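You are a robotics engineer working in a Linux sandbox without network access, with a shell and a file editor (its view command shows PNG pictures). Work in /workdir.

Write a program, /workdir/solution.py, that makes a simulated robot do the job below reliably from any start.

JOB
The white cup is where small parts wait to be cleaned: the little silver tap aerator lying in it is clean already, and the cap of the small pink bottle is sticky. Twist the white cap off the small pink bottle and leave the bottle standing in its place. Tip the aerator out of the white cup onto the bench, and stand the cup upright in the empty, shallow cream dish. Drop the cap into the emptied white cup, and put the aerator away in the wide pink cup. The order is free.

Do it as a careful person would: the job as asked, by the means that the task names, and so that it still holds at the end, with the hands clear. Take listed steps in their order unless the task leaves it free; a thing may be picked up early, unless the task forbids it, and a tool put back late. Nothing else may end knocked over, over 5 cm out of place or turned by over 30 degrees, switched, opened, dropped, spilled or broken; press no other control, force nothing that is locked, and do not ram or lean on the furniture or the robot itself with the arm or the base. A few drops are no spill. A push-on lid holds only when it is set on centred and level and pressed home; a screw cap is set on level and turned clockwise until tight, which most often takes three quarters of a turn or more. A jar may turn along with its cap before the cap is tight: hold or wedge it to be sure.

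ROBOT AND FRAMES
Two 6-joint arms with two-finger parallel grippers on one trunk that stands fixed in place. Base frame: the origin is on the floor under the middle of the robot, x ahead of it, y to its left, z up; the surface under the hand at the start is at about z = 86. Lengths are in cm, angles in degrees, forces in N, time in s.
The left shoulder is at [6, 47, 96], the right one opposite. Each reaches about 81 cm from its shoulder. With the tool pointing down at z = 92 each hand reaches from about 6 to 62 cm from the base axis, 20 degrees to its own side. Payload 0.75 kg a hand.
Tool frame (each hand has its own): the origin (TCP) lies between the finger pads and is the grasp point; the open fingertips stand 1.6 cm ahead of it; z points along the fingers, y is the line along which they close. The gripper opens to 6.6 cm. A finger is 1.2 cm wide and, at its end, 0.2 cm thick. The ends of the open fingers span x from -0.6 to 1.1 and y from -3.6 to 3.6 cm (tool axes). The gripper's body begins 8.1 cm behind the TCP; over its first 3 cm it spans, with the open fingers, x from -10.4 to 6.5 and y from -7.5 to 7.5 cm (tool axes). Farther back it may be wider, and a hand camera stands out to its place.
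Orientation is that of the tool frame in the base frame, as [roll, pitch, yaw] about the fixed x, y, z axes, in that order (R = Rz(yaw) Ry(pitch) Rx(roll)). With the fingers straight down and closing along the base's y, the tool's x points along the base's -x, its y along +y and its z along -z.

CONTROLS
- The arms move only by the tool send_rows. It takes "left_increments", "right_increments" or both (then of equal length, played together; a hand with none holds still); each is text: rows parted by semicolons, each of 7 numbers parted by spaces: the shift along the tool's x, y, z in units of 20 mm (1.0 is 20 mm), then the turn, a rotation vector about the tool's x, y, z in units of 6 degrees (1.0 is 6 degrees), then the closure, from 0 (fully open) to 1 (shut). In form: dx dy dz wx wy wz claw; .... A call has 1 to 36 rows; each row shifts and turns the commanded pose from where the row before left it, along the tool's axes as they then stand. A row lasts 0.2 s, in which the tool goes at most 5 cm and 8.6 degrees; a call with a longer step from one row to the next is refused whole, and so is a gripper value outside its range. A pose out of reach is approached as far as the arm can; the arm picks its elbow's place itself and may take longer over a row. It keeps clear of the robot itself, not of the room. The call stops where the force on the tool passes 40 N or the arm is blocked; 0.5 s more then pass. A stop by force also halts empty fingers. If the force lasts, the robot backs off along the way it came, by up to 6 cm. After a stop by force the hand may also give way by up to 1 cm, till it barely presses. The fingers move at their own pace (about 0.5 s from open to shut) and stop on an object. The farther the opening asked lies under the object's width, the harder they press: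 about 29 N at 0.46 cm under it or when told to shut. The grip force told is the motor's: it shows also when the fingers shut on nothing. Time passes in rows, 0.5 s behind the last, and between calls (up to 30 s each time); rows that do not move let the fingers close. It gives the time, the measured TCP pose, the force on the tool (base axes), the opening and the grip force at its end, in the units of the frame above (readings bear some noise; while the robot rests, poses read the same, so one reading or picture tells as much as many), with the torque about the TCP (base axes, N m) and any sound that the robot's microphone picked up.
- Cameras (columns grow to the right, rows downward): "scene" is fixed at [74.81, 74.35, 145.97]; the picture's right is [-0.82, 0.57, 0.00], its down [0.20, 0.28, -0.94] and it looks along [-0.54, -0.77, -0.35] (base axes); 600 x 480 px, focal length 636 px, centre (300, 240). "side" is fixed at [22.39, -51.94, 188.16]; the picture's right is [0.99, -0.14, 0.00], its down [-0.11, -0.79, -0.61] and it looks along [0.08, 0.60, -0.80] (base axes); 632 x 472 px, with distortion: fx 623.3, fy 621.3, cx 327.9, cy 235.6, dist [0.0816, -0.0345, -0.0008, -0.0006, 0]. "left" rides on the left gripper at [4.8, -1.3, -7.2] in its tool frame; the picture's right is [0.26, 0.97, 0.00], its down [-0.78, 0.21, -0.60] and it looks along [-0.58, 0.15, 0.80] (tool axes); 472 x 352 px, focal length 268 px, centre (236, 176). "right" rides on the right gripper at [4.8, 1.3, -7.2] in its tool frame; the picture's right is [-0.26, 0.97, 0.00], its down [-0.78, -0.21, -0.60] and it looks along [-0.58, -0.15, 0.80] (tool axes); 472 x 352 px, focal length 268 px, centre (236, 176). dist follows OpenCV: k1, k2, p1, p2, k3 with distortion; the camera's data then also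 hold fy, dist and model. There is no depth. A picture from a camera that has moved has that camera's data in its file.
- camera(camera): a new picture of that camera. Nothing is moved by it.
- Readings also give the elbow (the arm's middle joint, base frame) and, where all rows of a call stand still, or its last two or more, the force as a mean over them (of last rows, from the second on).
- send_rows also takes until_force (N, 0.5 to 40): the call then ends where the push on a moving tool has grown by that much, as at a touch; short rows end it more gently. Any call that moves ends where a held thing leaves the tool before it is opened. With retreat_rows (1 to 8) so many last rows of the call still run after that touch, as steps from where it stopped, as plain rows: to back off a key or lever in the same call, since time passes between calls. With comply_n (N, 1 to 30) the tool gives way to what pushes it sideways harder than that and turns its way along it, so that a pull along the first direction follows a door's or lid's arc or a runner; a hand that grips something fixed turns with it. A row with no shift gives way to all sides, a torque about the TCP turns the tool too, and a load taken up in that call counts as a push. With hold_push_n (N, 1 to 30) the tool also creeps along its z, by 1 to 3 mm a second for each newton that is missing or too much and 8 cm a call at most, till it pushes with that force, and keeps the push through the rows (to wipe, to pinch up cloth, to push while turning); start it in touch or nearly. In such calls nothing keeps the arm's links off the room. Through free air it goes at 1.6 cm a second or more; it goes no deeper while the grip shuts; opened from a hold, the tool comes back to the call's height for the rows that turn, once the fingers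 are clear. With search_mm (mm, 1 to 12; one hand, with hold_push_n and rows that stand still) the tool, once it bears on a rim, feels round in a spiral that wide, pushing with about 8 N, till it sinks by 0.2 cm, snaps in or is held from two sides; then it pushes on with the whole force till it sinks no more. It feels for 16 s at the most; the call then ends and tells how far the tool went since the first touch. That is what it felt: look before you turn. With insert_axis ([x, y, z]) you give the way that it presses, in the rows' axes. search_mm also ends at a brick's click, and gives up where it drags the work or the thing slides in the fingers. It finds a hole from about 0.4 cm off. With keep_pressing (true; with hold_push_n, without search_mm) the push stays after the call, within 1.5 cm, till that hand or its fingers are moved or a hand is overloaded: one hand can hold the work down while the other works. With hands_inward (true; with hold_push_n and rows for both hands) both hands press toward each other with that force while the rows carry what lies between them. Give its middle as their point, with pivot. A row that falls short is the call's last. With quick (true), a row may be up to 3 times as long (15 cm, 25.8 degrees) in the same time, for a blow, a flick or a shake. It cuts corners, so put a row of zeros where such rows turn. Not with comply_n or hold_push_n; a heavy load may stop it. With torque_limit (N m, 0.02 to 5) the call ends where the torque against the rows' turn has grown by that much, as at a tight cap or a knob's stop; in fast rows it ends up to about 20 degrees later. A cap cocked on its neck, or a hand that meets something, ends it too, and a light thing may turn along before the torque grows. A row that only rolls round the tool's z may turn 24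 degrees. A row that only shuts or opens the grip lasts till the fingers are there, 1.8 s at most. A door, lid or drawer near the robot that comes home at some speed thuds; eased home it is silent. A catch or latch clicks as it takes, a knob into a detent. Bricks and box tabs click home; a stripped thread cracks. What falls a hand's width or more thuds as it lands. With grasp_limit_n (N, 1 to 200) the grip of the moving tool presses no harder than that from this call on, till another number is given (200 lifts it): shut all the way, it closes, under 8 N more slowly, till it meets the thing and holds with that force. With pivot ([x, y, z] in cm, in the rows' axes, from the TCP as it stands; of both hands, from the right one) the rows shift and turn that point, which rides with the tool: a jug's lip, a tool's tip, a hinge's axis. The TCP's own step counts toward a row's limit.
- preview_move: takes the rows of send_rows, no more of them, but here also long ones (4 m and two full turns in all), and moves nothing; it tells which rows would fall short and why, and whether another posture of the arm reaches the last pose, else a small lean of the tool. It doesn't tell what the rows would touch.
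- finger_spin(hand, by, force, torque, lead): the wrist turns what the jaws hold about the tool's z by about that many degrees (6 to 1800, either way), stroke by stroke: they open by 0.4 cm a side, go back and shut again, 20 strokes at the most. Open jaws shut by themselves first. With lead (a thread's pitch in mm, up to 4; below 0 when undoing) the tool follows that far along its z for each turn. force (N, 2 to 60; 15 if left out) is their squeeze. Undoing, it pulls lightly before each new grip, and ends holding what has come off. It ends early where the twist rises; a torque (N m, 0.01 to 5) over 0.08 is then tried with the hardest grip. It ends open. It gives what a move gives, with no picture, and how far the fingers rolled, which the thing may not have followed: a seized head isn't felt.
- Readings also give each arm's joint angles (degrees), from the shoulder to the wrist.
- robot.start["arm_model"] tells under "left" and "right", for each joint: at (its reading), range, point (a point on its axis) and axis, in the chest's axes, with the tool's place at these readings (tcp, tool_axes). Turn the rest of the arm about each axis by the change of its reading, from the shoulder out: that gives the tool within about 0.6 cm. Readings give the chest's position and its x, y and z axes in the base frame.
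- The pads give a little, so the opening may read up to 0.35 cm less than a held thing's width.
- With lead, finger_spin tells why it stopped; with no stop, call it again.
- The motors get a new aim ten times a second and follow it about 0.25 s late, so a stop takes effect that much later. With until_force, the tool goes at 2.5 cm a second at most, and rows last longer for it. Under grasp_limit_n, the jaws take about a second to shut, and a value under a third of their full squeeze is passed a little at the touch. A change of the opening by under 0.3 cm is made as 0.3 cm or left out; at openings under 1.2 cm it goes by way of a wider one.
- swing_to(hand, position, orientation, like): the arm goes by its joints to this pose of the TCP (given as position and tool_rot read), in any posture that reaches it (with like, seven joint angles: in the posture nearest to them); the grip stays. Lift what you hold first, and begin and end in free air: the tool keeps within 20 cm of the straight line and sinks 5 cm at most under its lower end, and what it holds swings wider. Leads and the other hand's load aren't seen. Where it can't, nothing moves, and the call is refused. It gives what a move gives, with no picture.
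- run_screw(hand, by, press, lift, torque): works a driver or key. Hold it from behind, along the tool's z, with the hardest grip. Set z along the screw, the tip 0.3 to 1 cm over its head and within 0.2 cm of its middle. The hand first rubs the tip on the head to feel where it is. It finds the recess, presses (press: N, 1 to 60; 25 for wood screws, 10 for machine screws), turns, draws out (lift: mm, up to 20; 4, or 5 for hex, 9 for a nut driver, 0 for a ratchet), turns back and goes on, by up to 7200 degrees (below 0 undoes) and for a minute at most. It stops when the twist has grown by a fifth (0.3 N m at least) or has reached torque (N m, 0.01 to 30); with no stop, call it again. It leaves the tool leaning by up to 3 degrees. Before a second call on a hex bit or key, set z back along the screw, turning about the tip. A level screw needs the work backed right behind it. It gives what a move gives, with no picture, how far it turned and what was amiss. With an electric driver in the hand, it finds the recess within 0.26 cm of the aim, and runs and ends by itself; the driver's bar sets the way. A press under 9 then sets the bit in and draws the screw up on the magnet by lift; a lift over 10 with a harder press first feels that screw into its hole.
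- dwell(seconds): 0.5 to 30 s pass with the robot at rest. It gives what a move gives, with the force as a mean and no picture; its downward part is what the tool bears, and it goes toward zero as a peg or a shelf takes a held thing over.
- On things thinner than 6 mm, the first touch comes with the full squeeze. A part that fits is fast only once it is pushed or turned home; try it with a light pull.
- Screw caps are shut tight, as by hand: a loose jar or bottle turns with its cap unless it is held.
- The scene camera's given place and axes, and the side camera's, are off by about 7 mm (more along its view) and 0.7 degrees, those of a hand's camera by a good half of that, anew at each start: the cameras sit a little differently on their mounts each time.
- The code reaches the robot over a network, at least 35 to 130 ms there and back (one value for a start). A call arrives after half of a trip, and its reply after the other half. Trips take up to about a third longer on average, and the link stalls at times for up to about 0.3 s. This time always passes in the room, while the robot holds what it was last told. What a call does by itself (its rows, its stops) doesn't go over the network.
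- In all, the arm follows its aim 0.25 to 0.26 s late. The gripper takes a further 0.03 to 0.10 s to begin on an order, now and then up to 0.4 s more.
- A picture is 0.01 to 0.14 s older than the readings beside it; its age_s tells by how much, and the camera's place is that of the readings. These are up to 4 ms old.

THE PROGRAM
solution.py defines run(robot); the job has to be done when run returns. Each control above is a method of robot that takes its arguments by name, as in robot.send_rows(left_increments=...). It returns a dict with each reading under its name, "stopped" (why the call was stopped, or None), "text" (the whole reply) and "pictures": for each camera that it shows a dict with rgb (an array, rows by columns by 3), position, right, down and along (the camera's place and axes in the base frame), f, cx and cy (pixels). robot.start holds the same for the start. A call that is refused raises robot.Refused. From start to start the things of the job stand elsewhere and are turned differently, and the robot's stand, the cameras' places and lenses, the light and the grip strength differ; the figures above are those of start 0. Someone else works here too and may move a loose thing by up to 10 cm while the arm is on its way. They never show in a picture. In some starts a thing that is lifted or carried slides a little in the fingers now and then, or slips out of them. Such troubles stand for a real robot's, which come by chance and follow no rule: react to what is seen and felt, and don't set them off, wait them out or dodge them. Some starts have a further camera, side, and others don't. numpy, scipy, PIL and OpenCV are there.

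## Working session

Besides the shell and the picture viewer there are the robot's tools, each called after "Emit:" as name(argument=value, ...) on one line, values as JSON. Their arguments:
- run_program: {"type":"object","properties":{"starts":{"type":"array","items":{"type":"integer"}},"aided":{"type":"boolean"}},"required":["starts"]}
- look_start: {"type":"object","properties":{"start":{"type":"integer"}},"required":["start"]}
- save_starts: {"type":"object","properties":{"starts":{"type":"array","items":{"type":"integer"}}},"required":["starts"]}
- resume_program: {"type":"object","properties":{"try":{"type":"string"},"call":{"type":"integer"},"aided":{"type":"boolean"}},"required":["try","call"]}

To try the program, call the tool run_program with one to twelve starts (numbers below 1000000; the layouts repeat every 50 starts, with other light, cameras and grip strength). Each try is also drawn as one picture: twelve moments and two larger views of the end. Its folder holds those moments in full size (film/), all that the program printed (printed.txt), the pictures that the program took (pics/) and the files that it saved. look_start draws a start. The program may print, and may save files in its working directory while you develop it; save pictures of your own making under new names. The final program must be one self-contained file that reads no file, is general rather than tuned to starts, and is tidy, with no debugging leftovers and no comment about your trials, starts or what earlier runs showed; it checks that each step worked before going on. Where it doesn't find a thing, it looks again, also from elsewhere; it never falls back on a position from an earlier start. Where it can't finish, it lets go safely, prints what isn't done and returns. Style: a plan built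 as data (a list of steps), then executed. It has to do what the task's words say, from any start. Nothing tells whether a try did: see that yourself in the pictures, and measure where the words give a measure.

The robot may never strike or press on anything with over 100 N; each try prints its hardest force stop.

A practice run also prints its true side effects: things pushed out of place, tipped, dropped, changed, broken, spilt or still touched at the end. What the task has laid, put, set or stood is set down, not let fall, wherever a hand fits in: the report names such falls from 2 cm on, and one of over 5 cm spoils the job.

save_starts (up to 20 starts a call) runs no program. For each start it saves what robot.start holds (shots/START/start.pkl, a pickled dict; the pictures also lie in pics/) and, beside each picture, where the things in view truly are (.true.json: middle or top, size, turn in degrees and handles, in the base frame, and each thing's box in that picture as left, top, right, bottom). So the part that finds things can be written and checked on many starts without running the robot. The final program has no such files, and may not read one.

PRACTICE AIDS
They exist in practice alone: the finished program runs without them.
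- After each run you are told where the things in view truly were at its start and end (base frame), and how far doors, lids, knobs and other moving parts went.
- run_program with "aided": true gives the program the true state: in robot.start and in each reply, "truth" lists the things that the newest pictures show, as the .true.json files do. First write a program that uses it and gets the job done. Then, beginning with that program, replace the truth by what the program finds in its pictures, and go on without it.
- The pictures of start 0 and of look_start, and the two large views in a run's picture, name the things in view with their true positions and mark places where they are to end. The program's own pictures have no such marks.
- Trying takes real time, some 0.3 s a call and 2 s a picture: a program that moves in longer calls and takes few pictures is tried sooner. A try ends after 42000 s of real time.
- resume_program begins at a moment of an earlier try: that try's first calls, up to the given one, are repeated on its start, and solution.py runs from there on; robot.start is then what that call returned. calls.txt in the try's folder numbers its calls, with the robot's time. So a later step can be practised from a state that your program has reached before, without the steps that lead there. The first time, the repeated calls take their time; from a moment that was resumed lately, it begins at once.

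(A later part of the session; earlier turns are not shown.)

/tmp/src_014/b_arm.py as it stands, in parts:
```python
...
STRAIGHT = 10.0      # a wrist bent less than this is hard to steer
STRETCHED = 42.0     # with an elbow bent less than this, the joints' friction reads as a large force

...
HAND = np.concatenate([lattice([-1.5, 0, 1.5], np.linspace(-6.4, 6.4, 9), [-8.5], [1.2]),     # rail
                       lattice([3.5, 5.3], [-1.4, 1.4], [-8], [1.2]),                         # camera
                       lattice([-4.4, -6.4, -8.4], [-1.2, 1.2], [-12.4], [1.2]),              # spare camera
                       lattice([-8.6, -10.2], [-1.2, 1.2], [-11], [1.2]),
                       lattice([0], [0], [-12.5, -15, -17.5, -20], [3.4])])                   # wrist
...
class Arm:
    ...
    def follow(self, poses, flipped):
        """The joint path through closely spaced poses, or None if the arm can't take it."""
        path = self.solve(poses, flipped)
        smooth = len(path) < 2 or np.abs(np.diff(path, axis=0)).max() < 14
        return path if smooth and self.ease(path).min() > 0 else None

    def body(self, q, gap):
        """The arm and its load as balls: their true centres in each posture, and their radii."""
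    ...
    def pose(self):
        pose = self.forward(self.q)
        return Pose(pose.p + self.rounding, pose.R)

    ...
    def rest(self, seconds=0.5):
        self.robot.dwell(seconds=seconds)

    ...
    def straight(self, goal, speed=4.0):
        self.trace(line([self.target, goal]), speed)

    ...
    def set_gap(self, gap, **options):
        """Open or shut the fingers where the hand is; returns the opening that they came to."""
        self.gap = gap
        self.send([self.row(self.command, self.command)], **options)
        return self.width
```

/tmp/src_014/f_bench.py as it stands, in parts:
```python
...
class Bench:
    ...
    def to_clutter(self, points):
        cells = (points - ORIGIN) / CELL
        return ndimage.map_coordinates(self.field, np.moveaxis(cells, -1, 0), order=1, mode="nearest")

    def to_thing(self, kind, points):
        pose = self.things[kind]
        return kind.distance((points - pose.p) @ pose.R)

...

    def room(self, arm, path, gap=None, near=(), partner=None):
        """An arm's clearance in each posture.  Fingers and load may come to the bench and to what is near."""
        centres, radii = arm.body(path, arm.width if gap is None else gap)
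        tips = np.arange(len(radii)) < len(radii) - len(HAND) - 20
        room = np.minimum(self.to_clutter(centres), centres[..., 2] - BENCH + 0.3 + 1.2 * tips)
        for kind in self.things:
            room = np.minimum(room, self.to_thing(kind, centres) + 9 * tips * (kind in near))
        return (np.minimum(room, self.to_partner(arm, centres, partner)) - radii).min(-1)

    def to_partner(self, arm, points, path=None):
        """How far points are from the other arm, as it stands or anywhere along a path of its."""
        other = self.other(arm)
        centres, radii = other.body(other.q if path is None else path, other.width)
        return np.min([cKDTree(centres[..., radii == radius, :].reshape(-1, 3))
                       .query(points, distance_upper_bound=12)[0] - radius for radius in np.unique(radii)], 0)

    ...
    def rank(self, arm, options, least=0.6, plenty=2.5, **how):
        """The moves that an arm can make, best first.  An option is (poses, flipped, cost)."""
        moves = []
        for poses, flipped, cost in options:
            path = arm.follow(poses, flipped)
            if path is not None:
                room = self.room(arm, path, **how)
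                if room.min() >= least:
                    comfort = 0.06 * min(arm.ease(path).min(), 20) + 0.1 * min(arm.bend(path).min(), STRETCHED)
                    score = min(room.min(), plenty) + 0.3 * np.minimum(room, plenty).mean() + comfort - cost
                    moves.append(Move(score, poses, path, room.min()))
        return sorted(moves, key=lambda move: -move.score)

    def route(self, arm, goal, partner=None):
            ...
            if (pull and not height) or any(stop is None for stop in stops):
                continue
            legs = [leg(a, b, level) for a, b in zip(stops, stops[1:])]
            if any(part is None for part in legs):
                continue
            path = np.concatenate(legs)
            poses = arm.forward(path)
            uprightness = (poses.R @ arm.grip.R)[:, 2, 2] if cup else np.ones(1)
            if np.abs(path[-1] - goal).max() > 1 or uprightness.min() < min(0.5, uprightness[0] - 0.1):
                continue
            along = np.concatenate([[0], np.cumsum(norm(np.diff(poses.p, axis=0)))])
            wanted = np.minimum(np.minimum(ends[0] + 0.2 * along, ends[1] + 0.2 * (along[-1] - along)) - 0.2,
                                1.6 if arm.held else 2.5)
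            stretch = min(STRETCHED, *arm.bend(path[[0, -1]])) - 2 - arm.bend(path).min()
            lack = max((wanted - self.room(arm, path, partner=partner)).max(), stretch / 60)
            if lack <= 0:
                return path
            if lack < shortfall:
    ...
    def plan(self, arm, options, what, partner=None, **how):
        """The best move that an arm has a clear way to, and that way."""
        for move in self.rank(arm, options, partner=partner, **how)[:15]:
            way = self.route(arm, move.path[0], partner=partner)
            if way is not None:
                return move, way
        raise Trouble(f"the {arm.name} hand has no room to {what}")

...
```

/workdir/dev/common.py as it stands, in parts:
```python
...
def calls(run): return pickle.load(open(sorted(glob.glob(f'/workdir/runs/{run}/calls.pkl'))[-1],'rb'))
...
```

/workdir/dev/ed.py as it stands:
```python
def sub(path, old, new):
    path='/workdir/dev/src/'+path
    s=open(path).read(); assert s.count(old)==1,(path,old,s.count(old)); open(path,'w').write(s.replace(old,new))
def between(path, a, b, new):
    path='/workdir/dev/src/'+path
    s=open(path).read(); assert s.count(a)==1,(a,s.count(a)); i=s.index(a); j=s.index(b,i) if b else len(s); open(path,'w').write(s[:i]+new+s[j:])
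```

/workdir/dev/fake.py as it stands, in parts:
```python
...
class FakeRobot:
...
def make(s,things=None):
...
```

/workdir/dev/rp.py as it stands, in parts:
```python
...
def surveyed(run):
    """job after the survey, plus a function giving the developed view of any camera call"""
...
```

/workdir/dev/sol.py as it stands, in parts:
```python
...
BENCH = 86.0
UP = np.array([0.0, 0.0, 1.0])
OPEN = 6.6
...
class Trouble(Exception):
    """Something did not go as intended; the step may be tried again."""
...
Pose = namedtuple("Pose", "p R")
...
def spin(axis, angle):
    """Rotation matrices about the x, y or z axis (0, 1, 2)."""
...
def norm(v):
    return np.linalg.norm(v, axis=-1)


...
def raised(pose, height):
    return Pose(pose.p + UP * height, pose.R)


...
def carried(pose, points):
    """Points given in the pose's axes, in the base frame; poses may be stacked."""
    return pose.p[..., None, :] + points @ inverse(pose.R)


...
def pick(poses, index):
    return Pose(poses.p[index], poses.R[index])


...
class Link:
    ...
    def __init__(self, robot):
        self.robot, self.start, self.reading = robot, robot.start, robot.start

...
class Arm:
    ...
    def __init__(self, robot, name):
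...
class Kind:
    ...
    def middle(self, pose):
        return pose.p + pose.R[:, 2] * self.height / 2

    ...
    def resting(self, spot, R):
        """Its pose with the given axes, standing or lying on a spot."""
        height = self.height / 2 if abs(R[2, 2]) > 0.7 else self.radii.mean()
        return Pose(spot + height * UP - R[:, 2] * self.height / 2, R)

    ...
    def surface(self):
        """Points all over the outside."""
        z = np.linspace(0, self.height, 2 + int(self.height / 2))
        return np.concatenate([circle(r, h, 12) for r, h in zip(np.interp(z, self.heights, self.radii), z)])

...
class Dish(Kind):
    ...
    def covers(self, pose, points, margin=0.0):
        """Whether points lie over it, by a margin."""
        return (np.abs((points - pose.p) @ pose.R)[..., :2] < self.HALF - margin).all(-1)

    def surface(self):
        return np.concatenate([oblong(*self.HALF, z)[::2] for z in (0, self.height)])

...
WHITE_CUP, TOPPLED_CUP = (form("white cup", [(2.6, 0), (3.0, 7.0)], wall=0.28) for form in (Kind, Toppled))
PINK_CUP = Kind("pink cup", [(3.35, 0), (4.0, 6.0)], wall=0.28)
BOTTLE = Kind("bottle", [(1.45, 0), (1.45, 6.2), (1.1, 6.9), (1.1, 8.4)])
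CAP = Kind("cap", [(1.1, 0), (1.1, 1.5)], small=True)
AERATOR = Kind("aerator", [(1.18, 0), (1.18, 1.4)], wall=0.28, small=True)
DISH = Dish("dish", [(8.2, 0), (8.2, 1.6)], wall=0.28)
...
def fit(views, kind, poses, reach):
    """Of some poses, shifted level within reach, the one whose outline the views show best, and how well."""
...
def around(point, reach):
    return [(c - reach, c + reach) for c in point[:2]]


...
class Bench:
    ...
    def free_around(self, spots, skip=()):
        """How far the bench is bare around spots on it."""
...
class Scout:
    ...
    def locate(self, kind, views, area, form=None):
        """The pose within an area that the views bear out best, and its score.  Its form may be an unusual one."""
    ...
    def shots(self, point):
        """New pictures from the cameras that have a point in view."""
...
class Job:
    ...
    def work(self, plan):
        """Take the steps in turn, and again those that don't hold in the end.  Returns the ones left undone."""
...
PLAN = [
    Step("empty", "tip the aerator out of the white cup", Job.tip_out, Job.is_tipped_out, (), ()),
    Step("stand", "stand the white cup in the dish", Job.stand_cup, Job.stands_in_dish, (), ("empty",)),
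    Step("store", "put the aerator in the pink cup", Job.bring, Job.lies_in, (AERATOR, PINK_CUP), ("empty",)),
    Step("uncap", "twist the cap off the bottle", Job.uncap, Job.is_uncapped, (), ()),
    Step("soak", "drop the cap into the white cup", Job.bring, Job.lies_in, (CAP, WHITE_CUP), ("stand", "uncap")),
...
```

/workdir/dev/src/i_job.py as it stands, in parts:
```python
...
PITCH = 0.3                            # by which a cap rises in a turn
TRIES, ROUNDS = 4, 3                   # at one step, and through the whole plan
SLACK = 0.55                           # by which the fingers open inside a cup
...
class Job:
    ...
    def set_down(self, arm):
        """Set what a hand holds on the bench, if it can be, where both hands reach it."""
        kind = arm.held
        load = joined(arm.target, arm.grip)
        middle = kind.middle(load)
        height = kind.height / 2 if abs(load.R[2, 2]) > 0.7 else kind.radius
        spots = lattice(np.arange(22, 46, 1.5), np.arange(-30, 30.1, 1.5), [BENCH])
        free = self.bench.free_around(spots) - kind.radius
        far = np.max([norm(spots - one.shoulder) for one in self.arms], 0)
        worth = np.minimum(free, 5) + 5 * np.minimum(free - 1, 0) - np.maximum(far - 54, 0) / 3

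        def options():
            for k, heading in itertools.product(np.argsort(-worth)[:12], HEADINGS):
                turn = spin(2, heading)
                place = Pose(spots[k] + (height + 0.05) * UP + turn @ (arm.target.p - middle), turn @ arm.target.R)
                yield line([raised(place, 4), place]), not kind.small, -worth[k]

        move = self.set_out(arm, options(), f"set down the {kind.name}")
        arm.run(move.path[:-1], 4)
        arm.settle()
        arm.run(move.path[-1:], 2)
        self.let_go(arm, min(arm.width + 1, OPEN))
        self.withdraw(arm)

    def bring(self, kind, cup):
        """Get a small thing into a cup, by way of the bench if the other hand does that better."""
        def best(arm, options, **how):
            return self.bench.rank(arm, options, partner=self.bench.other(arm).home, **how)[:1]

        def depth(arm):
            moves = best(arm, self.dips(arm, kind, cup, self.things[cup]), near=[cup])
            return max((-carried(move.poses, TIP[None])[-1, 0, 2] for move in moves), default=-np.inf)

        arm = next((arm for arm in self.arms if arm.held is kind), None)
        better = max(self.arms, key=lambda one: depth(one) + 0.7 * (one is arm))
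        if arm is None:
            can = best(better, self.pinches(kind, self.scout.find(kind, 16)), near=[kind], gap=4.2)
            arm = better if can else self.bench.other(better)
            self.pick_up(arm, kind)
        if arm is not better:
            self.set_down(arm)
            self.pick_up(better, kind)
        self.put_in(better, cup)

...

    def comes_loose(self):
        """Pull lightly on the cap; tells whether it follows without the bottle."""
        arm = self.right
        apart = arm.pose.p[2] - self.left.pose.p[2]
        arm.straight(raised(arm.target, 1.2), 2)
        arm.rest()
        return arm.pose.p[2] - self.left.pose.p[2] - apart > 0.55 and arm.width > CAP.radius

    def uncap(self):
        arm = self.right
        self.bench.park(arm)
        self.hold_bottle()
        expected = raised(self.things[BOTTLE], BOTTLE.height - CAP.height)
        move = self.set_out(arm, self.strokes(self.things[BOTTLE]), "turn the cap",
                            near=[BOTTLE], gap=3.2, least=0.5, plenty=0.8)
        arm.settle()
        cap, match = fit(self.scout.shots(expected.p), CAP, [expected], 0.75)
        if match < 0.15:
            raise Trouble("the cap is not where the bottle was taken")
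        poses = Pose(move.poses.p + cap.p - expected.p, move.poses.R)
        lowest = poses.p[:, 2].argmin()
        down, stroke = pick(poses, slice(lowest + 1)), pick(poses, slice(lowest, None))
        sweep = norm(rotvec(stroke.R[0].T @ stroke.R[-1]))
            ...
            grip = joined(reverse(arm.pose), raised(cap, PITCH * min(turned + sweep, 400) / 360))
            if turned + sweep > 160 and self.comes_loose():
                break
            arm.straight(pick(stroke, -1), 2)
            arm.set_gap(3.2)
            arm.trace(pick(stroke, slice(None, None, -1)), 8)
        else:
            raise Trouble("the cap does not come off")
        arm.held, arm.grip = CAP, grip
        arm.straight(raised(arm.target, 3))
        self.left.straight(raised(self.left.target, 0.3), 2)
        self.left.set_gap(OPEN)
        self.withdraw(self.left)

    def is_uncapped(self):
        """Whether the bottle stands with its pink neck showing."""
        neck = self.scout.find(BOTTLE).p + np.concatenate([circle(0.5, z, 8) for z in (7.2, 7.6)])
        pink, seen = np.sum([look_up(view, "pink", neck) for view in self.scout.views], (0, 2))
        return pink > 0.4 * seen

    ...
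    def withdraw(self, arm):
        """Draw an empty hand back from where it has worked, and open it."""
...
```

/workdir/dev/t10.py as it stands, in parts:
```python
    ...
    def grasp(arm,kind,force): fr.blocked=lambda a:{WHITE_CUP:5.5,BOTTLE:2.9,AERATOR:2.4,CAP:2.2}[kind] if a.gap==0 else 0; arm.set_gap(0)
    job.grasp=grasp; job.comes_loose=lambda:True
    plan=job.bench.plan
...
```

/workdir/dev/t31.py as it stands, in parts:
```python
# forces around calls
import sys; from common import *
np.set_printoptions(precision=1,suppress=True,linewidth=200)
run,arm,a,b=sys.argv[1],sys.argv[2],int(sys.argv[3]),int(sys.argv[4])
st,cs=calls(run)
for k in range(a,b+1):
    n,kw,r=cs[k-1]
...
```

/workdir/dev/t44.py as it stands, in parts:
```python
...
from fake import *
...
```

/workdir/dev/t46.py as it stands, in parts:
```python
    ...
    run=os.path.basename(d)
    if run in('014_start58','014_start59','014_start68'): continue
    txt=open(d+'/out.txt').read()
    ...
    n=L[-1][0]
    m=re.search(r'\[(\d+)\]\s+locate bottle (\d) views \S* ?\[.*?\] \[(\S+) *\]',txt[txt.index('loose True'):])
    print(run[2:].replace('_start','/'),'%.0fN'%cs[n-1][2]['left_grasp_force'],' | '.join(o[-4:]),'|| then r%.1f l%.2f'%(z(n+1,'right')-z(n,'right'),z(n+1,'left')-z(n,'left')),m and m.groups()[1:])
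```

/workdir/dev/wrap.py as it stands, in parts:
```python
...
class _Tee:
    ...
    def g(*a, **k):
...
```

```bash
cd /workdir/dev; python3 t31.py 015_start68 right 114 128; python3 - <<'EOF'
from common import *
st,cs=calls('015_start68')
for k in range(116,129):
    n,kw,r=cs[k-1]
    print(k,n,[(t['name'][:7],t['centre'],t['tilt']) for t in r.get('truth',[]) if t['name'] in('rinsing cup','tap aerator','mini rose water bottle')], r.get('right_tool_rot'), r.get('right_wrist_torque'))
print(cs[121][2]['text'][-700:])
EOF
sed -n '/^\[127/,$p' /workdir/runs/015_start68/out.txt | grep -v 'locate\|tipping\|recover' | cut -c1-150 | head -70
```

```text
115 send_r 8 205.6 [ 41.4 -14.4  88.7] F [0.9 3.  6.5] 7 q [  47.4   21.2   97.3  -15.7   47.3 -133.9] gap 6.59 
116 send_r 1 206.4 [ 41.4 -14.4  88.6] F [ 3.6  2.  -1.6] 4 q [  47.4   21.2   97.3  -15.9   47.3 -133.8] gap 6.59 
117 send_r 1 207.7 [ 41.4 -14.4  88.7] F [-0.7 -2.4 -0.3] 3 q [  47.4   21.2   97.3  -15.8   47.3 -133.8] gap 5.46 
118 send_r 3 208.9 [ 41.3 -14.5  90.6] F [ 0.3 -2.  -9.6] 10 q [  47.4   19.2   96.2  -15.1   50.1 -134.6] gap 5.46 
119 send_r 0 217.2 [ 41.4 -14.4  91. ] F [ 2.5  2.7 -6.3] 7 q [  47.4   18.9   95.9  -15.    50.2 -134.6] gap 5.46 
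120 swing_ 0 217.9 [ 41.4 -14.4  91. ] F [ 1.5  2.7 -5.5] 6 q [  47.4   18.9   95.9  -15.    50.3 -134.6] gap 5.46 
121 send_r 27 223.9 [ 45.8 -17.3  87.6] F [-17.8   5.4  32.3] 37 q [  21.    28.7   97.3   55.8   54.8 -101.4] gap 5.09 
122 send_r 26 224.8 [ 46.3 -17.4  88. ] F [-1.7  1.   3. ] 4 q [ 21.3  27.8  97.   53.6  53.2 -98.9] gap 5.09 STOP
123 send_r 1 225.6 [ 46.3 -17.3  88.1] F [2.4 2.  3.7] 5 q [ 21.3  27.8  97.   54.1  53.4 -99.5] gap 5.09 
124 send_r 19 232.9 [ 45.9 -20.   87.7] F [-3.8 -0.7 -0.1] 4 q [  17.7   27.3   99.3   54.6   56.9 -102.7] gap 5.07 STOP
125 send_r 1 233.7 [ 45.8 -20.   87.8] F [-3.2 -0.5  0. ] 3 q [  17.7   27.3   99.2   54.6   56.9 -102.7] gap 5.07 
126 send_r 19 240.7 [ 45.9 -22.8  87.8] F [-6.1 -1.5  1.8] 7 q [  14.1   26.2  100.9   53.6   59.1 -104.6] gap 5.07 STOP
127 send_r 1 241.5 [ 45.9 -22.8  87.8] F [6.8 1.1 2.1] 7 q [  14.1   26.3  100.9   53.7   59.1 -104.7] gap 5.07 
128 send_r 31 248.7 [ 30.9 -17.7 110.2] F [-3.2 -9.8 -7.3] 13 q [ 59.  -20.3 114.2 -25.6  46.6  44. ] gap 5.07 
116 send_rows [('mini ro', [40.0, 0.0, 90.0], 0), ('rinsing', [42.4, -14.2, 88.7], 87)] [179.7, -19.1, 10.6] [0.16, 0.0, 0.03]
117 send_rows [('mini ro', [40.0, 0.0, 90.0], 0), ('rinsing', [42.4, -14.2, 88.7], 87)] [179.7, -19.1, 10.5] [0.38, -0.1, 0.05]
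118 send_rows [('mini ro', [40.0, 0.0, 90.0], 0), ('rinsing', [42.3, -14.3, 90.7], 87)] [180.0, -19.1, 10.1] [0.21, -0.24, 0.07]
119 send_rows [('mini ro', [40.0, 0.0, 90.0], 0), ('rinsing', [42.4, -14.2, 91.1], 88)] [-179.7, -19.5, 10.0] [0.11, -0.17, 0.07]
120 swing_to [('mini ro', [40.0, 0.0, 90.0], 0), ('rinsing', [42.4, -14.2, 91.1], 88)] [-179.7, -19.5, 10.0] [0.1, -0.16, 0.05]
121 send_rows [('mini ro', [40.0, 0.0, 90.0], 0), ('rinsing', [45.9, -17.0, 89.5], 1)] [173.5, 44.4, -94.5] [0.84, -0.13, 0.68]
122 send_rows [('mini ro', [40.0, 0.0, 90.0], 0), ('rinsing', [46.5, -17.3, 89.9], 2)] [175.2, 42.7, -94.6] [-0.18, -0.28, -0.17]
123 send_rows [('mini ro', [40.0, 0.0, 90.0], 0), ('rinsing', [46.4, -17.2, 90.0], 3)] [175.2, 43.2, -94.4] [-0.15, -0.13, -0.04]
124 send_rows [('mini ro', [40.0, 0.0, 90.0], 0), ('rinsing', [46.0, -19.6, 89.7], 4)] [172.3, 43.8, -95.7] [-0.19, -0.31, -0.13]
125 send_rows [('mini ro', [40.0, 0.0, 90.0], 0), ('rinsing', [46.0, -19.6, 89.7], 4)] [172.3, 43.8, -95.7] [-0.22, -0.27, -0.15]
126 send_rows [('mini ro', [40.0, 0.0, 90.0], 0), ('rinsing', [46.1, -22.4, 89.8], 4)] [171.7, 43.7, -96.3] [-0.23, -0.3, -0.15]
127 send_rows [('mini ro', [40.0, 0.0, 90.0], 0), ('rinsing', [46.1, -22.4, 89.8], 4)] [171.7, 43.8, -96.3] [-0.01, 0.15, 0.16]
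128 send_rows [('mini ro', [40.0, 0.0, 90.0], 0), ('rinsing', [31.3, -17.8, 112.1], 4)] [173.0, 45.2, -157.0] [0.31, -0.02, 0.14]
1]
left_elbow: [1.71, 47.0, 126.32]
right_position: [46.31, -17.44, 87.99]
right_tool_rot: [175.2, 42.7, -94.6]
right_ft_force: [-1.7, 1.0, 3.0]
right_wrist_torque: [-0.18, -0.28, -0.17]
right_finger_gap: 5.09
right_grasp_force: 13.1
right_joint angles: [21.3, 27.8, 0.0, 97.0, 53.6, 53.2, -98.9]
right_elbow: [24.0, -40.0, 119.7]
right joints allow a turn about the tool's z of: [270.0, -70.0]
chest position: [0.01, -0.01, 95.99]
chest axes: [[1.0, 0.0, -0.0001], [0.0, 1.0, 0.0], [0.0001, 0.0, 1.0]]
stops so far: 1, the hardest at 56 N
stopped in row 3 (right hand): the force on the tool passed its limit at 56 N (the readings are from after the stop); the commanded pose is now the measured one
[127] -- is_tipped_out [] False
[127] == set_down 
[127]  plan right: set down the white cup room 0.8 q [ 76.  41.  69. 132. -77. -66.] at [32.8 -0.2 90.6]
[138]  let go white cup at [32.53  0.04 89.14] w 5.07
[141] == uncap 
[145] == hold_bottle 
[145] TROUBLE the left hand has no room to hold the bottle
[147] -- is_uncapped [] False
[147] == uncap 
[147] == hold_bottle 
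[147] TROUBLE the left hand has no room to hold the bottle
[149] -- is_uncapped [] False
[149] == uncap 
[149] == hold_bottle 
[149] TROUBLE the left hand has no room to hold the bottle
[151] -- is_uncapped [] False
[151] == uncap 
[151] == hold_bottle 
[151] TROUBLE the left hand has no room to hold the bottle
[153] -- is_uncapped [] False
[153] == tip_out 
[153] == take_cup 
[153]  plan right: take the white cup room 3.6 q [ 76.  36.  80. 128. -65. -64.] at [32.8 -0.2 90.3]
[162]   glance white cup False
[176]  grasp 5.41 13.0 miss [ 0.08 -0.   -0.1 ]
[177] TROUBLE the right hand has no room to tip the white cup
[182] -- is_tipped_out [] False
[182] == tip_out 
[182] TROUBLE the right hand has no room to tip the white cup
[183] -- is_tipped_out [] False
[183] == tip_out 
[183] TROUBLE the right hand has no room to tip the white cup
[184] -- is_tipped_out [] False
[184] == tip_out 
[184] TROUBLE the right hand has no room to tip the white cup
[185] -- is_tipped_out [] False
[185] == set_down 
[185]  plan right: set down the white cup room 1.5 q [ 72.  25.  99. 119. -36. -78.] at [32.9 -0.  90.6]
[196]  let go white cup at [32.51  0.03 89.49] w 5.41
[199] == uncap 
[203] == hold_bottle 
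[203] TROUBLE the left hand has no room to hold the bottle
[205] -- is_uncapped [] False
[205] == uncap 
[205] == hold_bottle 
[205] TROUBLE the left hand has no room to hold the bottle
[207] -- is_uncapped [] False
[207] == uncap 
[207] == hold_bottle 
[207] TROUBLE the left hand has no room to hold the bottle
[209] -- is_uncapped [] False
[209] == uncap 
[209] == hold_bottle 
[209] TROUBLE the left hand has no room to hold the bottle
[211] -- is_uncapped [] False
[211] == tip_out 
[211] == take_cup 
[211]  plan right: take the white cup room 2.7 q [ 80.  37.  87. 108. -67. -59.] at [32.4  0.  90.6]
[220]   glance white cup False
[237]  grasp 5.47 12.2 miss [ 0.04 -0.06 -0.04]
[238]  plan right: tip the white cup room 1.6 q [  21.   17.  118.  -89.  -31. -100.] at [ 47.7 -20.9  90.2]
[271]   step_aside right True
[274] -- is_tipped_out [] True
[274] == stand_cup 
[274]  plan right: stand the white cup in the dish room 1.9 q [  27.   43.   75. -102.  -38.   83.] at [58.3 -8.1 91. ]
[281]   glance dish False
[300]  let go white cup at [58.36 -7.69 89.62] w 5.3
[309] -- stands_in_dish [] True
[312] == pick_up right aerator
[312]  plan right: pick up the aerator room 1.9 q [ 31.  23.  93.  -1.  64. 134.] at [ 44.3 -24.9  88. ]
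```

```bash
cd /workdir/dev; cp -r src /tmp/src_015; cat > /tmp/e4.py <<'EOF'
import sys; sys.path.insert(0,'/workdir/dev')
from ed import *
between('i_job.py','    def comes_loose(','    def uncap(','''    def comes_loose(self):
        """Pull on the cap, a little at a time; tells whether it follows while the bottle's hand stays put."""
        arm = self.right
        start, heights = arm.target, np.array([hand.pose.p[2] for hand in self.arms])
        for pull in (1.2, 2.5, LIFT):
            arm.straight(raised(start, pull), 2)
            arm.rest()
            if arm.width < CAP.least_width:
                raise Trouble("the fingers have slipped off the cap")
            bottle, cap = [hand.pose.p[2] for hand in self.arms] - heights
            if bottle > 0.15 or cap < pull / 2 - 0.05:
                return False
        return True

    def bottle_hangs(self):
        """Whether the bottle is seen to have come up with its cap."""
        bottle = self.things[BOTTLE]
        views = self.scout.shots(bottle.p)
        standing, hanging = (fit(views, BOTTLE, [raised(bottle, rise)], 0.6)[1] for rise in (0, LIFT))
        return hanging > standing

''')
between('i_job.py','''        arm.held, arm.grip = CAP, grip''','    def is_uncapped','''        arm.held, arm.grip = CAP, grip
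        self.left.straight(raised(self.left.target, 0.3), 2)
        self.left.set_gap(OPEN)
        self.withdraw(self.left)
        if self.bottle_hangs():
            arm.held = None
            arm.straight(pick(stroke, -1), 2)
            raise Trouble("the bottle came along with its cap")

''')
sub('i_job.py','''TRIES, ROUNDS''','''LIFT = 4.2                             # by which the loose cap is drawn off the bottle
TRIES, ROUNDS''')
sub('f_bench.py','''            if np.abs(path[-1] - goal).max() > 1 or uprightness.min() < min(0.5, uprightness[0] - 0.1):
''','''            jump = np.abs(np.diff(np.vstack([path, goal]), axis=0)).max()
            if jump > JUMP or uprightness.min() < min(0.5, uprightness[0] - 0.1):
''')
sub('b_arm.py','np.abs(np.diff(path, axis=0)).max() < 14','np.abs(np.diff(path, axis=0)).max() < JUMP')
sub('b_arm.py','''STRETCHED = 42.0 ''','''JUMP = 14.0          # the most that a joint may turn from one point of a path to the next
STRETCHED = 42.0 ''')
between('f_bench.py','    def room(','    def to_partner','''    def room(self, arm, path, gap=None, near=(), partner=None, low=False):
        """An arm's clearance in each posture.  Fingers and load may come to what is near and, if low, to the bench."""
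        centres, radii = arm.body(path, arm.width if gap is None else gap)
        tips = np.arange(len(radii)) < len(radii) - len(HAND) - 20
        room = np.minimum(self.to_clutter(centres), centres[..., 2] - BENCH + 0.3 + 1.2 * tips * low)
        for kind in self.things:
            room = np.minimum(room, self.to_thing(kind, centres) + 9 * tips * (kind in near))
        return (np.minimum(room, self.to_partner(arm, centres, partner)) - radii).min(-1)

''')
sub('f_bench.py','room = self.room(arm, path, **how)','room = self.room(arm, path, low=True, **how)')
sub('f_bench.py','''        for move in self.rank(arm, options, partner=partner, **how)[:15]:
''','''        moves = self.rank(arm, options, partner=partner, **how)
        for move in moves[:15] + moves[15::1 + len(moves) // 25]:
''')
sub('i_job.py','''        """Set what a hand holds on the bench, if it can be, where both hands reach it."""''','''        """Set what a hand holds on the bench: a small thing within both hands' reach, the cup within its own."""''')
sub('i_job.py','''        far = np.max([norm(spots - one.shoulder) for one in self.arms], 0)
        worth = np.minimum(free, 5) + 5 * np.minimum(free - 1, 0) - np.maximum(far - 54, 0) / 3
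''','''        far = np.max([norm(spots - hand.shoulder) for hand in self.arms if kind.small or hand is arm], 0)
        worth = np.minimum(free, 5) + 5 * np.minimum(free - 1, 0) - np.maximum(far - (54 if kind.small else 40), 0) / 3
''')
sub('i_job.py','''        if arm is None:
            can''','''        if arm is None:
            self.things.setdefault(kind, self.things[BOTTLE])          # a cap may fall as it comes off
            can''')
EOF
python3 /tmp/e4.py; cat > t47.py <<'EOF'
# standing or hanging bottle, on the pictures after the uncapping
from rp import *
import re,glob
for d in sorted(glob.glob('/workdir/runs/01[245]_start*'))[int(sys.argv[1])::2]:
    run=os.path.basename(d)
    if run in('014_start58','014_start59','014_start68'): continue
    txt=open(d+'/out.txt').read()
    n=int(re.search(r'\[(\d+)\]\s+loose True',txt).group(1))
    job,view=surveyed(run); g=[g for g in job.groups if g[0]>n][0]; V=[view(k) for k in g]
    b=np.array(re.findall(r'locate bottle \d+ views \[(.*?)\]',txt[:txt.index('loose True')])[-1].split(),float)
    f=lambda V:' '.join('%.2f'%fit(V,BOTTLE,[Pose(b+z*UP,np.eye(3))],0.6)[1] for z in (0,LIFT))
    print(run,f(V),'|',*['%s %s;'%(v.name,f([v])) for v in V],flush=True)
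EOF
python3 t47.py 0 & sleep 2; python3 t47.py 1; wait
```

```text
012_start10 0.25 0.25 | right 0.19 0.44; scene 0.25 0.06; side 0.20 0.14;
012_start11 0.21 0.22 | right 0.24 0.36; scene 0.26 0.09; side 0.19 0.21;
012_start12 0.25 0.26 | right 0.22 0.42; scene 0.30 0.06; side 0.22 0.14;
012_start13 0.25 0.25 | right 0.22 0.35; scene 0.26 0.09; side 0.31 0.27;
012_start14 0.29 0.20 | right 0.25 0.28; scene 0.34 0.01; side 0.18 0.17;
012_start15 0.25 0.29 | right 0.25 0.35; scene 0.01 0.00; side 0.21 0.24;
012_start17 0.25 0.22 | right 0.29 0.43; scene 0.38 0.08; side 0.23 0.12;
012_start16 0.23 0.24 | right 0.19 0.44; scene 0.29 0.03; side 0.17 0.25;
012_start19 0.26 0.26 | right 0.32 0.47; scene 0.33 0.01; side 0.11 0.01;
012_start18 0.27 0.25 | scene 0.26 0.18; side 0.33 0.24;
012_start9 0.26 0.24 | right 0.23 0.32; scene 0.21 0.16; side 0.29 0.16;
012_start8 0.28 0.20 | right 0.25 0.32; scene 0.28 0.10; side 0.36 0.23;
014_start53 0.27 0.17 | right 0.26 0.23; scene 0.28 0.07;
014_start50 0.27 0.15 | right 0.25 0.17; scene 0.30 0.10;
015_start53 0.27 0.15 | right 0.25 0.21; scene 0.28 0.07;
014_start61 0.28 0.26 | right 0.30 0.35; scene 0.29 0.11; side 0.34 0.20;
015_start59 0.10 0.43 | right 0.12 0.38; scene 0.15 0.48; side 0.12 0.33;
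015_start50 0.25 0.10 | right 0.26 0.21; scene 0.28 0.14;
015_start68 0.17 0.10 | scene 0.17 0.10;
015_start58 0.20 0.21 | right 0.30 0.37; scene 0.19 0.04; side 0.34 0.23;
015_start61 0.30 0.27 | right 0.20 0.37; scene 0.28 0.10; side 0.38 0.19;
```

```bash
cd /workdir/dev; cat > /tmp/e5.py <<'EOF'
import sys; sys.path.insert(0,'/workdir/dev')
from ed import *
between('i_job.py','''        standing, hanging =''','    def uncap(','''        return (fit(views, BOTTLE, [raised(bottle, LIFT)], 0.6)[1] > 0.3
                and self.scout.locate(BOTTLE, views, around(bottle.p, 2))[1] < 0.5)

''')
EOF
python3 /tmp/e5.py; sed -i 's/job.comes_loose=lambda:True/job.comes_loose=lambda:(R.straight(raised(R.target,LIFT)),1)[1]; job.bottle_hangs=lambda:False/' t10.py
(python3 t44.py 1 0 1 2 3 4 5 ; python3 t10.py 0 1 2 3 4 5 6 7 8 9) > /tmp/o1 & (python3 t44.py 2 6 7 8 9 10 11; python3 t10.py 10 11 12 13 14 15 16 17 18 19) > /tmp/o2; wait; cat /tmp/o1 /tmp/o2 | cut -c1-260
```

```text
0 [ 38. -23.] 118 take 3.0 q[ 47.  19. 100. -19.  69. -62.] up 1.00; stand 1.9 q[ 54.  34.  96.  85. -49. -56.] up 0.05 | time 1
0 [ 31. -10.] 14 take 2.1 q[47. 31. 80. 19. 80. 26.] up 1.00; tip 1.6 q[ 63.  15. 120.  89. -33. 104.] up 0.05 | time 5
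1 [ 38. -22.] -132 take 2.4 q[ 31.   6. 119.  23.  41. 149.] up 1.00; stand 0.7 q[ 22.  25. 112. -64. -40.  41.] up -0.02 | time 1
1 [ 40. -32.] -86 take 2.4 q[ 13.   4. 122.  26.  44.  79.] up 1.00; tip 1.6 q[   5.   11.  128. -107.  -55. -113.] up 0.04 | time 5
2 [42. -1.] 166 take 1.1 q[ 56.  30.  86. -17.  31. -91.] up 1.00; stand 1.7 q[ 46.  30. 103.  67. -37. -47.] up 0.05 | time 2
2 [ 37. -34.] 169 take 3.0 q[  32.   -4.  132.  -20.   40. -122.] up 1.00; tip 1.6 q[ 50.   5. 135.  87. -39. 114.] up 0.05 | time 5
3 [ 43. -35.] 44 take 2.4 q[ 26.  24.  92. -15.  79. -12.] up 1.00; stand 1.9 q[ 49.  30. 103.  79. -45. -51.] up 0.05 | time 1
3 [ 43. -22.] -158 take 2.4 q[  41.   14.  108.  -22.   44. -149.] up 1.00; tip 1.6 q[ 40.   8. 132.  80. -32. 113.] up -0.00 | time 5
4 [46. -6.] 33 TROUBLE the right hand has no room to take the white cup | time 0
4 [37. -6.] 3 take 1.4 q[39. 36. 76. 37. 72. 16.] up 1.00; tip 1.6 q[  29.   34.   87. -116.  -58.  -92.] up 0.05 | time 5
5 [34. -7.] 66 take 0.8 q[ 69.  49.  56. -36. 100.  14.] up 1.00; stand 1.8 q[ 48.  33.  97.  72. -37. -51.] up 0.05 | time 1
5 [32. -6.] 130 take 1.0 q[ 73.  23. 104. -57.  47.  -9.] up 1.00; tip 1.6 q[  30.   30.   94. -121.  -70. -104.] up 0.05 | time 5
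0 r:take 1.9; r:tip 1.6 [ 37. -15.]; r:stand 1.9; peek [True, True]; l:pick 1.9; l:reach 3.1 z88.9; l:hold 0.9; r:turn 1.1 n13 bend 47 lean 20; r:reach 5.0 z92.1 | time 16 116 855
1 r:take 1.9; r:tip 1.6 [ 40. -28.]; r:stand 1.8; peek [True, True]; r:pick 1.9; r:set 1.6 [28.  0.]; l:pick 2.0; l:reach 4.0 z88.9; l:hold 0.9; r:turn 1.0 n24 bend 47 lean 0; r:reach 4.0 z92.1 | time 16 113 997
2 r:take 1.9; r:tip 1.6 [ 37. -10.]; r:stand 1.7; peek [True, True]; l:pick 1.9; l:reach 3.0 z88.9; l:hold 0.9; r:turn 0.8 n20 bend 43 lean 20; r:reach 5.0 z91.8 | time 16 101 873
3 r:take 2.8; r:tip 1.6 [ 42. -28.]; r:stand 1.9; peek [True, True]; r:pick 1.9; r:set 1.6 [32. -0.]; l:pick 2.0; l:reach 4.0 z88.9; l:hold 0.9; r:turn 1.2 n16 bend 42 lean 10; r:reach 5.0 z92.1 | time 18 131 1033
4 r:take 1.9; r:tip 1.6 [ 45. -11.]; r:stand 1.9; peek [False, True]; l:pick 1.9; l:reach 3.0 z88.9; l:hold 0.9; r:turn 0.8 n13 bend 45 lean 20; r:reach 4.5 z93.3 | time 15 114 808
5 r:take 1.9; r:tip 1.6 [ 37. -10.]; r:stand 1.8; peek [True, True]; l:pick 1.9; l:reach 3.0 z88.9; l:hold 0.9; r:turn 0.8 n20 bend 43 lean 20; r:reach 3.1 z92.6 | time 17 102 879
6 r:take 1.9; r:tip 1.6 [ 45. -23.]; r:stand 1.5; peek [True, True]; r:pick 1.9; r:set 1.6 [32. -0.]; l:pick 2.0; l:reach 4.0 z88.9; l:hold 0.9; r:turn 1.2 n24 bend 51 lean 0; r:reach 2.6 z92.6 | time 17 119 1060
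7 r:take 1.9; r:tip 1.6 [ 45. -16.]; r:stand 1.5; peek [True, True]; r:pick 1.9; r:set 1.6 [33. -0.]; l:pick 2.0; l:reach 4.0 z88.9; l:hold 0.9; r:turn 0.8 n20 bend 44 lean 20; r:reach 5.0 z92.6 | time 15 124 1097
8 r:take 1.9; r:tip 1.3 [ 45. -36.]; r:stand 1.8; peek [True, True]; r:pick 1.9; r:set 1.5 [32. -0.]; l:pick 1.9; l:reach 2.9 z90.0; l:hold 0.9; r:turn 1.2 n24 bend 51 lean 0; r:reach 5.0 z91.9 | time 17 113 1024
9 r:take 1.9; r:tip 1.6 [ 45. -33.]; r:stand 1.8; peek [True, True]; r:pick 1.9; r:set 1.5 [32. -0.]; l:pick 1.9; l:reach 3.7 z89.3; l:hold 0.9; r:turn 1.2 n24 bend 51 lean 0; r:reach 4.0 z92.1 | time 17 112 942
6 [ 37. -28.] 113 take 3.0 q[ 43.  13. 109. -20.  66. -60.] up 1.00; stand 1.5 q[ 40.  37.  90.  86. -45. -60.] up 0.05 | time 1
6 [ 32. -16.] 82 take 1.9 q[ 62.  25.  92. -25.  76.  -7.] up 1.00; tip 1.6 q[ 49.  15. 120.  93. -38. 105.] up 0.05 | time 4
7 [ 35. -38.] -81 take 3.0 q[  3.   0. 127.  23.  57.  71.] up 1.00; stand 1.5 q[ 44.  41.  81.  92. -48. -66.] up 0.03 | time 1
7 [ 46. -18.] -126 take 2.4 q[ 29.  23.  94.  21.  51. 146.] up 1.00; tip 1.6 q[  23.   22.  109. -103.  -44.  -99.] up 0.00 | time 5
8 [ 40. -33.] -55 take 3.0 q[ 12.  15. 107.  19.  67.  59.] up 1.00; stand 1.8 q[ 36.  21. 119.  45. -35. -29.] up 0.05 | time 1
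8 [ 47. -36.] -142 take 3.0 q[ 11.  10. 114.  13.  40. 144.] up 1.00; tip 1.3 q[  -7.   18.  116. -116.  -64. -112.] up -0.00 | time 5
9 [35. -5.] 65 TROUBLE the right hand has no room to take the white cup | time 0
9 [ 40. -19.] 34 take 1.2 q[35. 37. 70. 10. 92. -3.] up 1.00; tip 1.6 q[  -4.   18.  116. -114.  -62. -111.] up 0.05 | time 5
10 [ 47. -26.] 8 take 1.7 q[24. 41. 62.  5. 95. 15.] up 1.00; stand 1.6 q[ 34.  35.  93.  58. -26. -46.] up 0.05 | time 1
10 [ 35. -36.] -166 take 2.4 q[  30.   -9.  138.  -24.   37. -148.] up 1.00; tip 1.6 q[ 40.   8. 132.  80. -32. 113.] up -0.00 | time 5
11 [ 40. -32.] -118 take 3.0 q[ 15.   3. 124.  21.  42. 119.] up 1.00; stand 1.9 q[ 46.  22. 119.  45. -35. -29.] up -0.02 | time 1
11 [ 35. -16.] -139 take 2.4 q[  54.    9.  116.  -21.   41. -154.] up 1.00; tip 1.6 q[ 41.   7. 134.  96. -46. 113.] up -0.03 | time 5
10 r:take 1.9; r:tip 1.6 [ 45. -23.]; r:stand 1.6; peek [True, True]; r:pick 1.9; r:set 1.5 [31. -2.]; l:pick 2.0; l:reach 4.0 z89.3; l:hold 0.9; r:turn 1.2 n24 bend 50 lean 0; r:reach 2.8 z92.6 | time 16 115 995
11 r:take 1.9; r:tip 1.6 [ 40. -28.]; r:stand 1.9; peek [True, True]; r:pick 1.9; r:set 1.5 [28.  0.]; l:pick 2.0; l:reach 4.0 z88.9; l:hold 0.9; r:turn 1.0 n24 bend 48 lean 0; r:reach 4.1 z91.9 | time 17 113 1036
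12 r:take 1.9; r:tip 1.6 [ 43. -24.]; r:stand 1.9; peek [True, True]; r:pick 1.9; r:set 1.6 [28. -0.]; l:pick 2.0; l:reach 4.0 z88.9; l:hold 0.9; r:turn 1.2 n24 bend 47 lean 0; r:reach 5.0 z91.8 | time 18 116 1020
13 r:take 1.9; r:tip 1.6 [ 45. -28.]; r:stand 1.8; peek [True, True]; r:pick 1.9; r:set 1.6 [33. -0.]; l:pick 2.0; l:reach 4.0 z88.9; l:hold 0.9; r:turn 1.2 n16 bend 42 lean 10; r:reach 5.3 z92.6 | time 17 127 1007
14 r:take 1.9; r:tip 1.6 [ 45. -28.]; r:stand 1.9; peek [True, False]; r:pick 1.9; r:set 1.5 [33. -0.]; l:pick 2.0; l:reach 3.1 z90.0; l:hold 0.9; r:turn 1.2 n24 bend 51 lean 0; r:reach 4.6 z92.1 | time 19 108 859
15 r:take 1.9; r:tip 1.6 [ 40. -21.]; r:stand 1.5; peek [True, True]; r:pick 1.9; r:set 1.6 [29.  0.]; l:pick 2.0; l:reach 3.2 z89.3; l:hold 0.9; r:turn 1.2 n24 bend 62 lean 0; r:reach 4.4 z92.1 | time 19 114 935
16 r:take 1.9; r:tip 1.6 [ 43. -33.]; r:stand 1.7; peek [True, True]; r:pick 1.9; r:set 1.6 [28.  0.]; l:pick 2.0; l:reach 4.0 z88.9; l:hold 0.9; r:turn 1.2 n24 bend 47 lean 0; r:reach 5.0 z91.9 | time 16 115 957
17 r:take 1.9; r:tip 1.6 [ 45. -31.]; r:stand 1.9; peek [True, True]; r:pick 1.9; r:set 1.6 [33. -0.]; l:pick 2.0; l:reach 4.0 z88.9; l:hold 0.9; r:turn 1.2 n16 bend 42 lean 10; r:reach 5.0 z92.1 | time 16 125 1001
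18 r:take 1.9; r:tip 1.6 [ 45. -21.]; r:stand 1.9; peek [False, True]; r:pick 1.9; r:set 1.6 [33. -0.]; l:pick 2.0; l:reach 2.9 z89.3; l:hold 0.8; r:turn 1.1 n16 bend 48 lean 30; r:reach 4.0 z92.6 | time 15 123 915
19 r:take 2.7; r:tip 1.6 [ 37. -23.]; r:stand 1.9; peek [True, True]; r:pick 1.9; r:set 1.5 [28.  1.]; l:pick 2.0; l:reach 4.0 z88.9; l:hold 0.9; r:turn 1.1 n16 bend 48 lean 20; r:reach 4.8 z92.1 | time 17 130 1045
```

```bash
cd /workdir/dev; cat > t48.py <<'EOF'
# whole plan with the stand-in: one thing moved (mode m), or random troubles (mode f)
from fake import *
import traceback
import sol; sol.fit=lambda v,k,p,r:(p[0],1)
mode,seed=sys.argv[1],int(sys.argv[2])
KS=[WHITE_CUP,PINK_CUP,BOTTLE,DISH]
for s in map(int,sys.argv[3:]):
  for ki,K in enumerate(KS if mode=='m' else KS[:1]):
    rng=np.random.default_rng([seed,s,ki])
    job,fr=make(s); L,R=job.arms; t=time.time(); out=[]; B=job.bench
    if mode=='m':
        for _ in range(300):
            p=Pose(job.things[K].p+spin(2,rng.uniform(0,360))[:,0]*rng.uniform(4,10),job.things[K].R)
            pts=carried(p,K.surface())*[1,1,0]+[0,0,86.6]
            d=np.min([B.to_clutter(pts),pts[:,0]-B.edge]+[B.to_thing(k,pts) for k in KS if k is not K],0).min()
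            inside=DISH.covers(job.things[DISH],p.p) if K is not DISH else any(DISH.covers(p,job.things[k].p) for k in KS[:3])
            if d>1.5 and not inside: break
        else: continue
        out.append('%s %s>%s'%(K.name,job.things[K].p[:2].round(),p.p[:2].round())); job.things[K]=p
    state={'off':False,CAP:False,AERATOR:False}
    W={WHITE_CUP:5.5,BOTTLE:2.9,AERATOR:2.4,CAP:2.2}
    def grasp(arm,kind,force):
        blocked[arm.name]=W[kind]; arm.set_gap(0)
        if mode=='f' and rng.random()<.1: blocked[arm.name]=0; arm.set_gap(0); raise Trouble('missed')
    blocked={'left':0,'right':0}; fr.blocked=lambda a:blocked[a.name] if a.gap==0 else 0
    job.grasp=grasp
    def loose():
        R.straight(raised(R.target,LIFT)); state['off']=True
        if mode=='f' and rng.random()<.3: raise Trouble('slipped')
        return True
    job.comes_loose=loose; job.bottle_hangs=lambda:False
    S=job.scout; S.views=[]
    def find(kind,*a):
        p=job.things[kind]
        if mode=='f' and rng.random()<.08: raise Trouble('unseen')
        if kind.small:
            spot=kind.middle(p)*[1,1,0]+[0,0,86]
            while B.free_around(spot[None],skip=[kind])[0]<2: spot=spot+[*rng.normal(0,2,2),0]
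            job.things[kind]=p=kind.resting(spot,np.eye(3))
        return p
    S.find=find
    put=job.put_in
    def put_in(arm,cup): k=arm.held; put(arm,cup); state[k]=True
    job.put_in=put_in
    S.sees_inside=lambda cup:state[CAP if cup is WHITE_CUP else AERATOR]
    send=FakeRobot.send_rows
    def send_rows(**k):
        r=send(fr,**k)
        if mode=='f':
            if rng.random()<.015: r=dict(r,stopped='force')
            for a in job.arms:
                if a.held and rng.random()<.02: blocked[a.name]=0
        return r
    fr.send_rows=send_rows
    def init(e,*a): Exception.__init__(e,*a); out.append(a[0].replace('the ','').replace('hand has no room to','NR'))
    Trouble.__init__=init
    plan=[st._replace(check=(lambda j:state['off']) if st.name=='uncap' else st.check) for st in PLAN]
    try: undone=[st.name for st in job.work(plan)]
    except Exception: undone=traceback.format_exc()[-600:]
    print(s,'UNDONE %s'%undone if undone else 'ok',[a.held.name for a in job.arms if a.held] or '','; '.join(dict.fromkeys(out))[:230],'| n',len(out),'t',round(time.time()-t),flush=True)
EOF
timeout 560 python3 t48.py f 1 0 1 2 3 4 5 6 7 8 9 > /tmp/o1 & timeout 560 python3 t48.py f 1 10 11 12 13 14 15 16 17 18 19 > /tmp/o2; wait; cat /tmp/o1 /tmp/o2
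```

```text
0 ok  missed; right arm was stopped: force; left arm was stopped: force; unseen | n 4 t 22
1 ok  unseen; right arm was stopped: force; left arm was stopped: force; slipped | n 7 t 30
2 ok  unseen; right arm was stopped: force; left arm was stopped: force; slipped | n 6 t 29
3 ok  left arm was stopped: force; right arm was stopped: force; right hand has lost aerator; unseen; missed; right hand has lost white cup | n 14 t 41
4 UNDONE ['soak']  right arm was stopped: force; unseen; left arm was stopped: force; left NR pick up cap | n 17 t 20
5 ok  unseen; right arm was stopped: force; missed; slipped; left arm was stopped: force | n 10 t 33
6 ok  unseen; right arm was stopped: force | n 4 t 26
7 ok  left arm was stopped: force | n 4 t 20
8 ok  missed | n 3 t 23
9 ok  right arm was stopped: force; unseen; left arm was stopped: force; missed; slipped | n 9 t 28
10 ok   | n 0 t 15
11 ok  right hand has lost aerator; right arm was stopped: force; unseen; left arm was stopped: force; missed | n 10 t 30
12 ok  missed; right arm was stopped: force; unseen; right hand has lost aerator; left hand has lost aerator; left arm was stopped: force; slipped; right hand has lost cap | n 17 t 42
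13 ok  right arm was stopped: force; unseen; left arm was stopped: force; right hand has lost aerator; left hand has lost aerator; missed; right hand has lost cap; left NR pick up cap | n 15 t 33
14 ok  unseen; missed | n 3 t 30
15 ok  left arm was stopped: force; right arm was stopped: force; slipped; unseen; left NR pick up cap | n 10 t 36
16 ok  right arm was stopped: force; missed; left arm was stopped: force; right hand has lost cap | n 5 t 25
17 UNDONE ['stand']  right hand has lost white cup; unseen; left hand has lost aerator; left arm was stopped: force; missed; right arm was stopped: force | n 17 t 43
18 ok  right hand has lost white cup | n 1 t 15
19 UNDONE ['stand']  right arm was stopped: force; unseen; right hand has lost white cup; left arm was stopped: force | n 12 t 33
```

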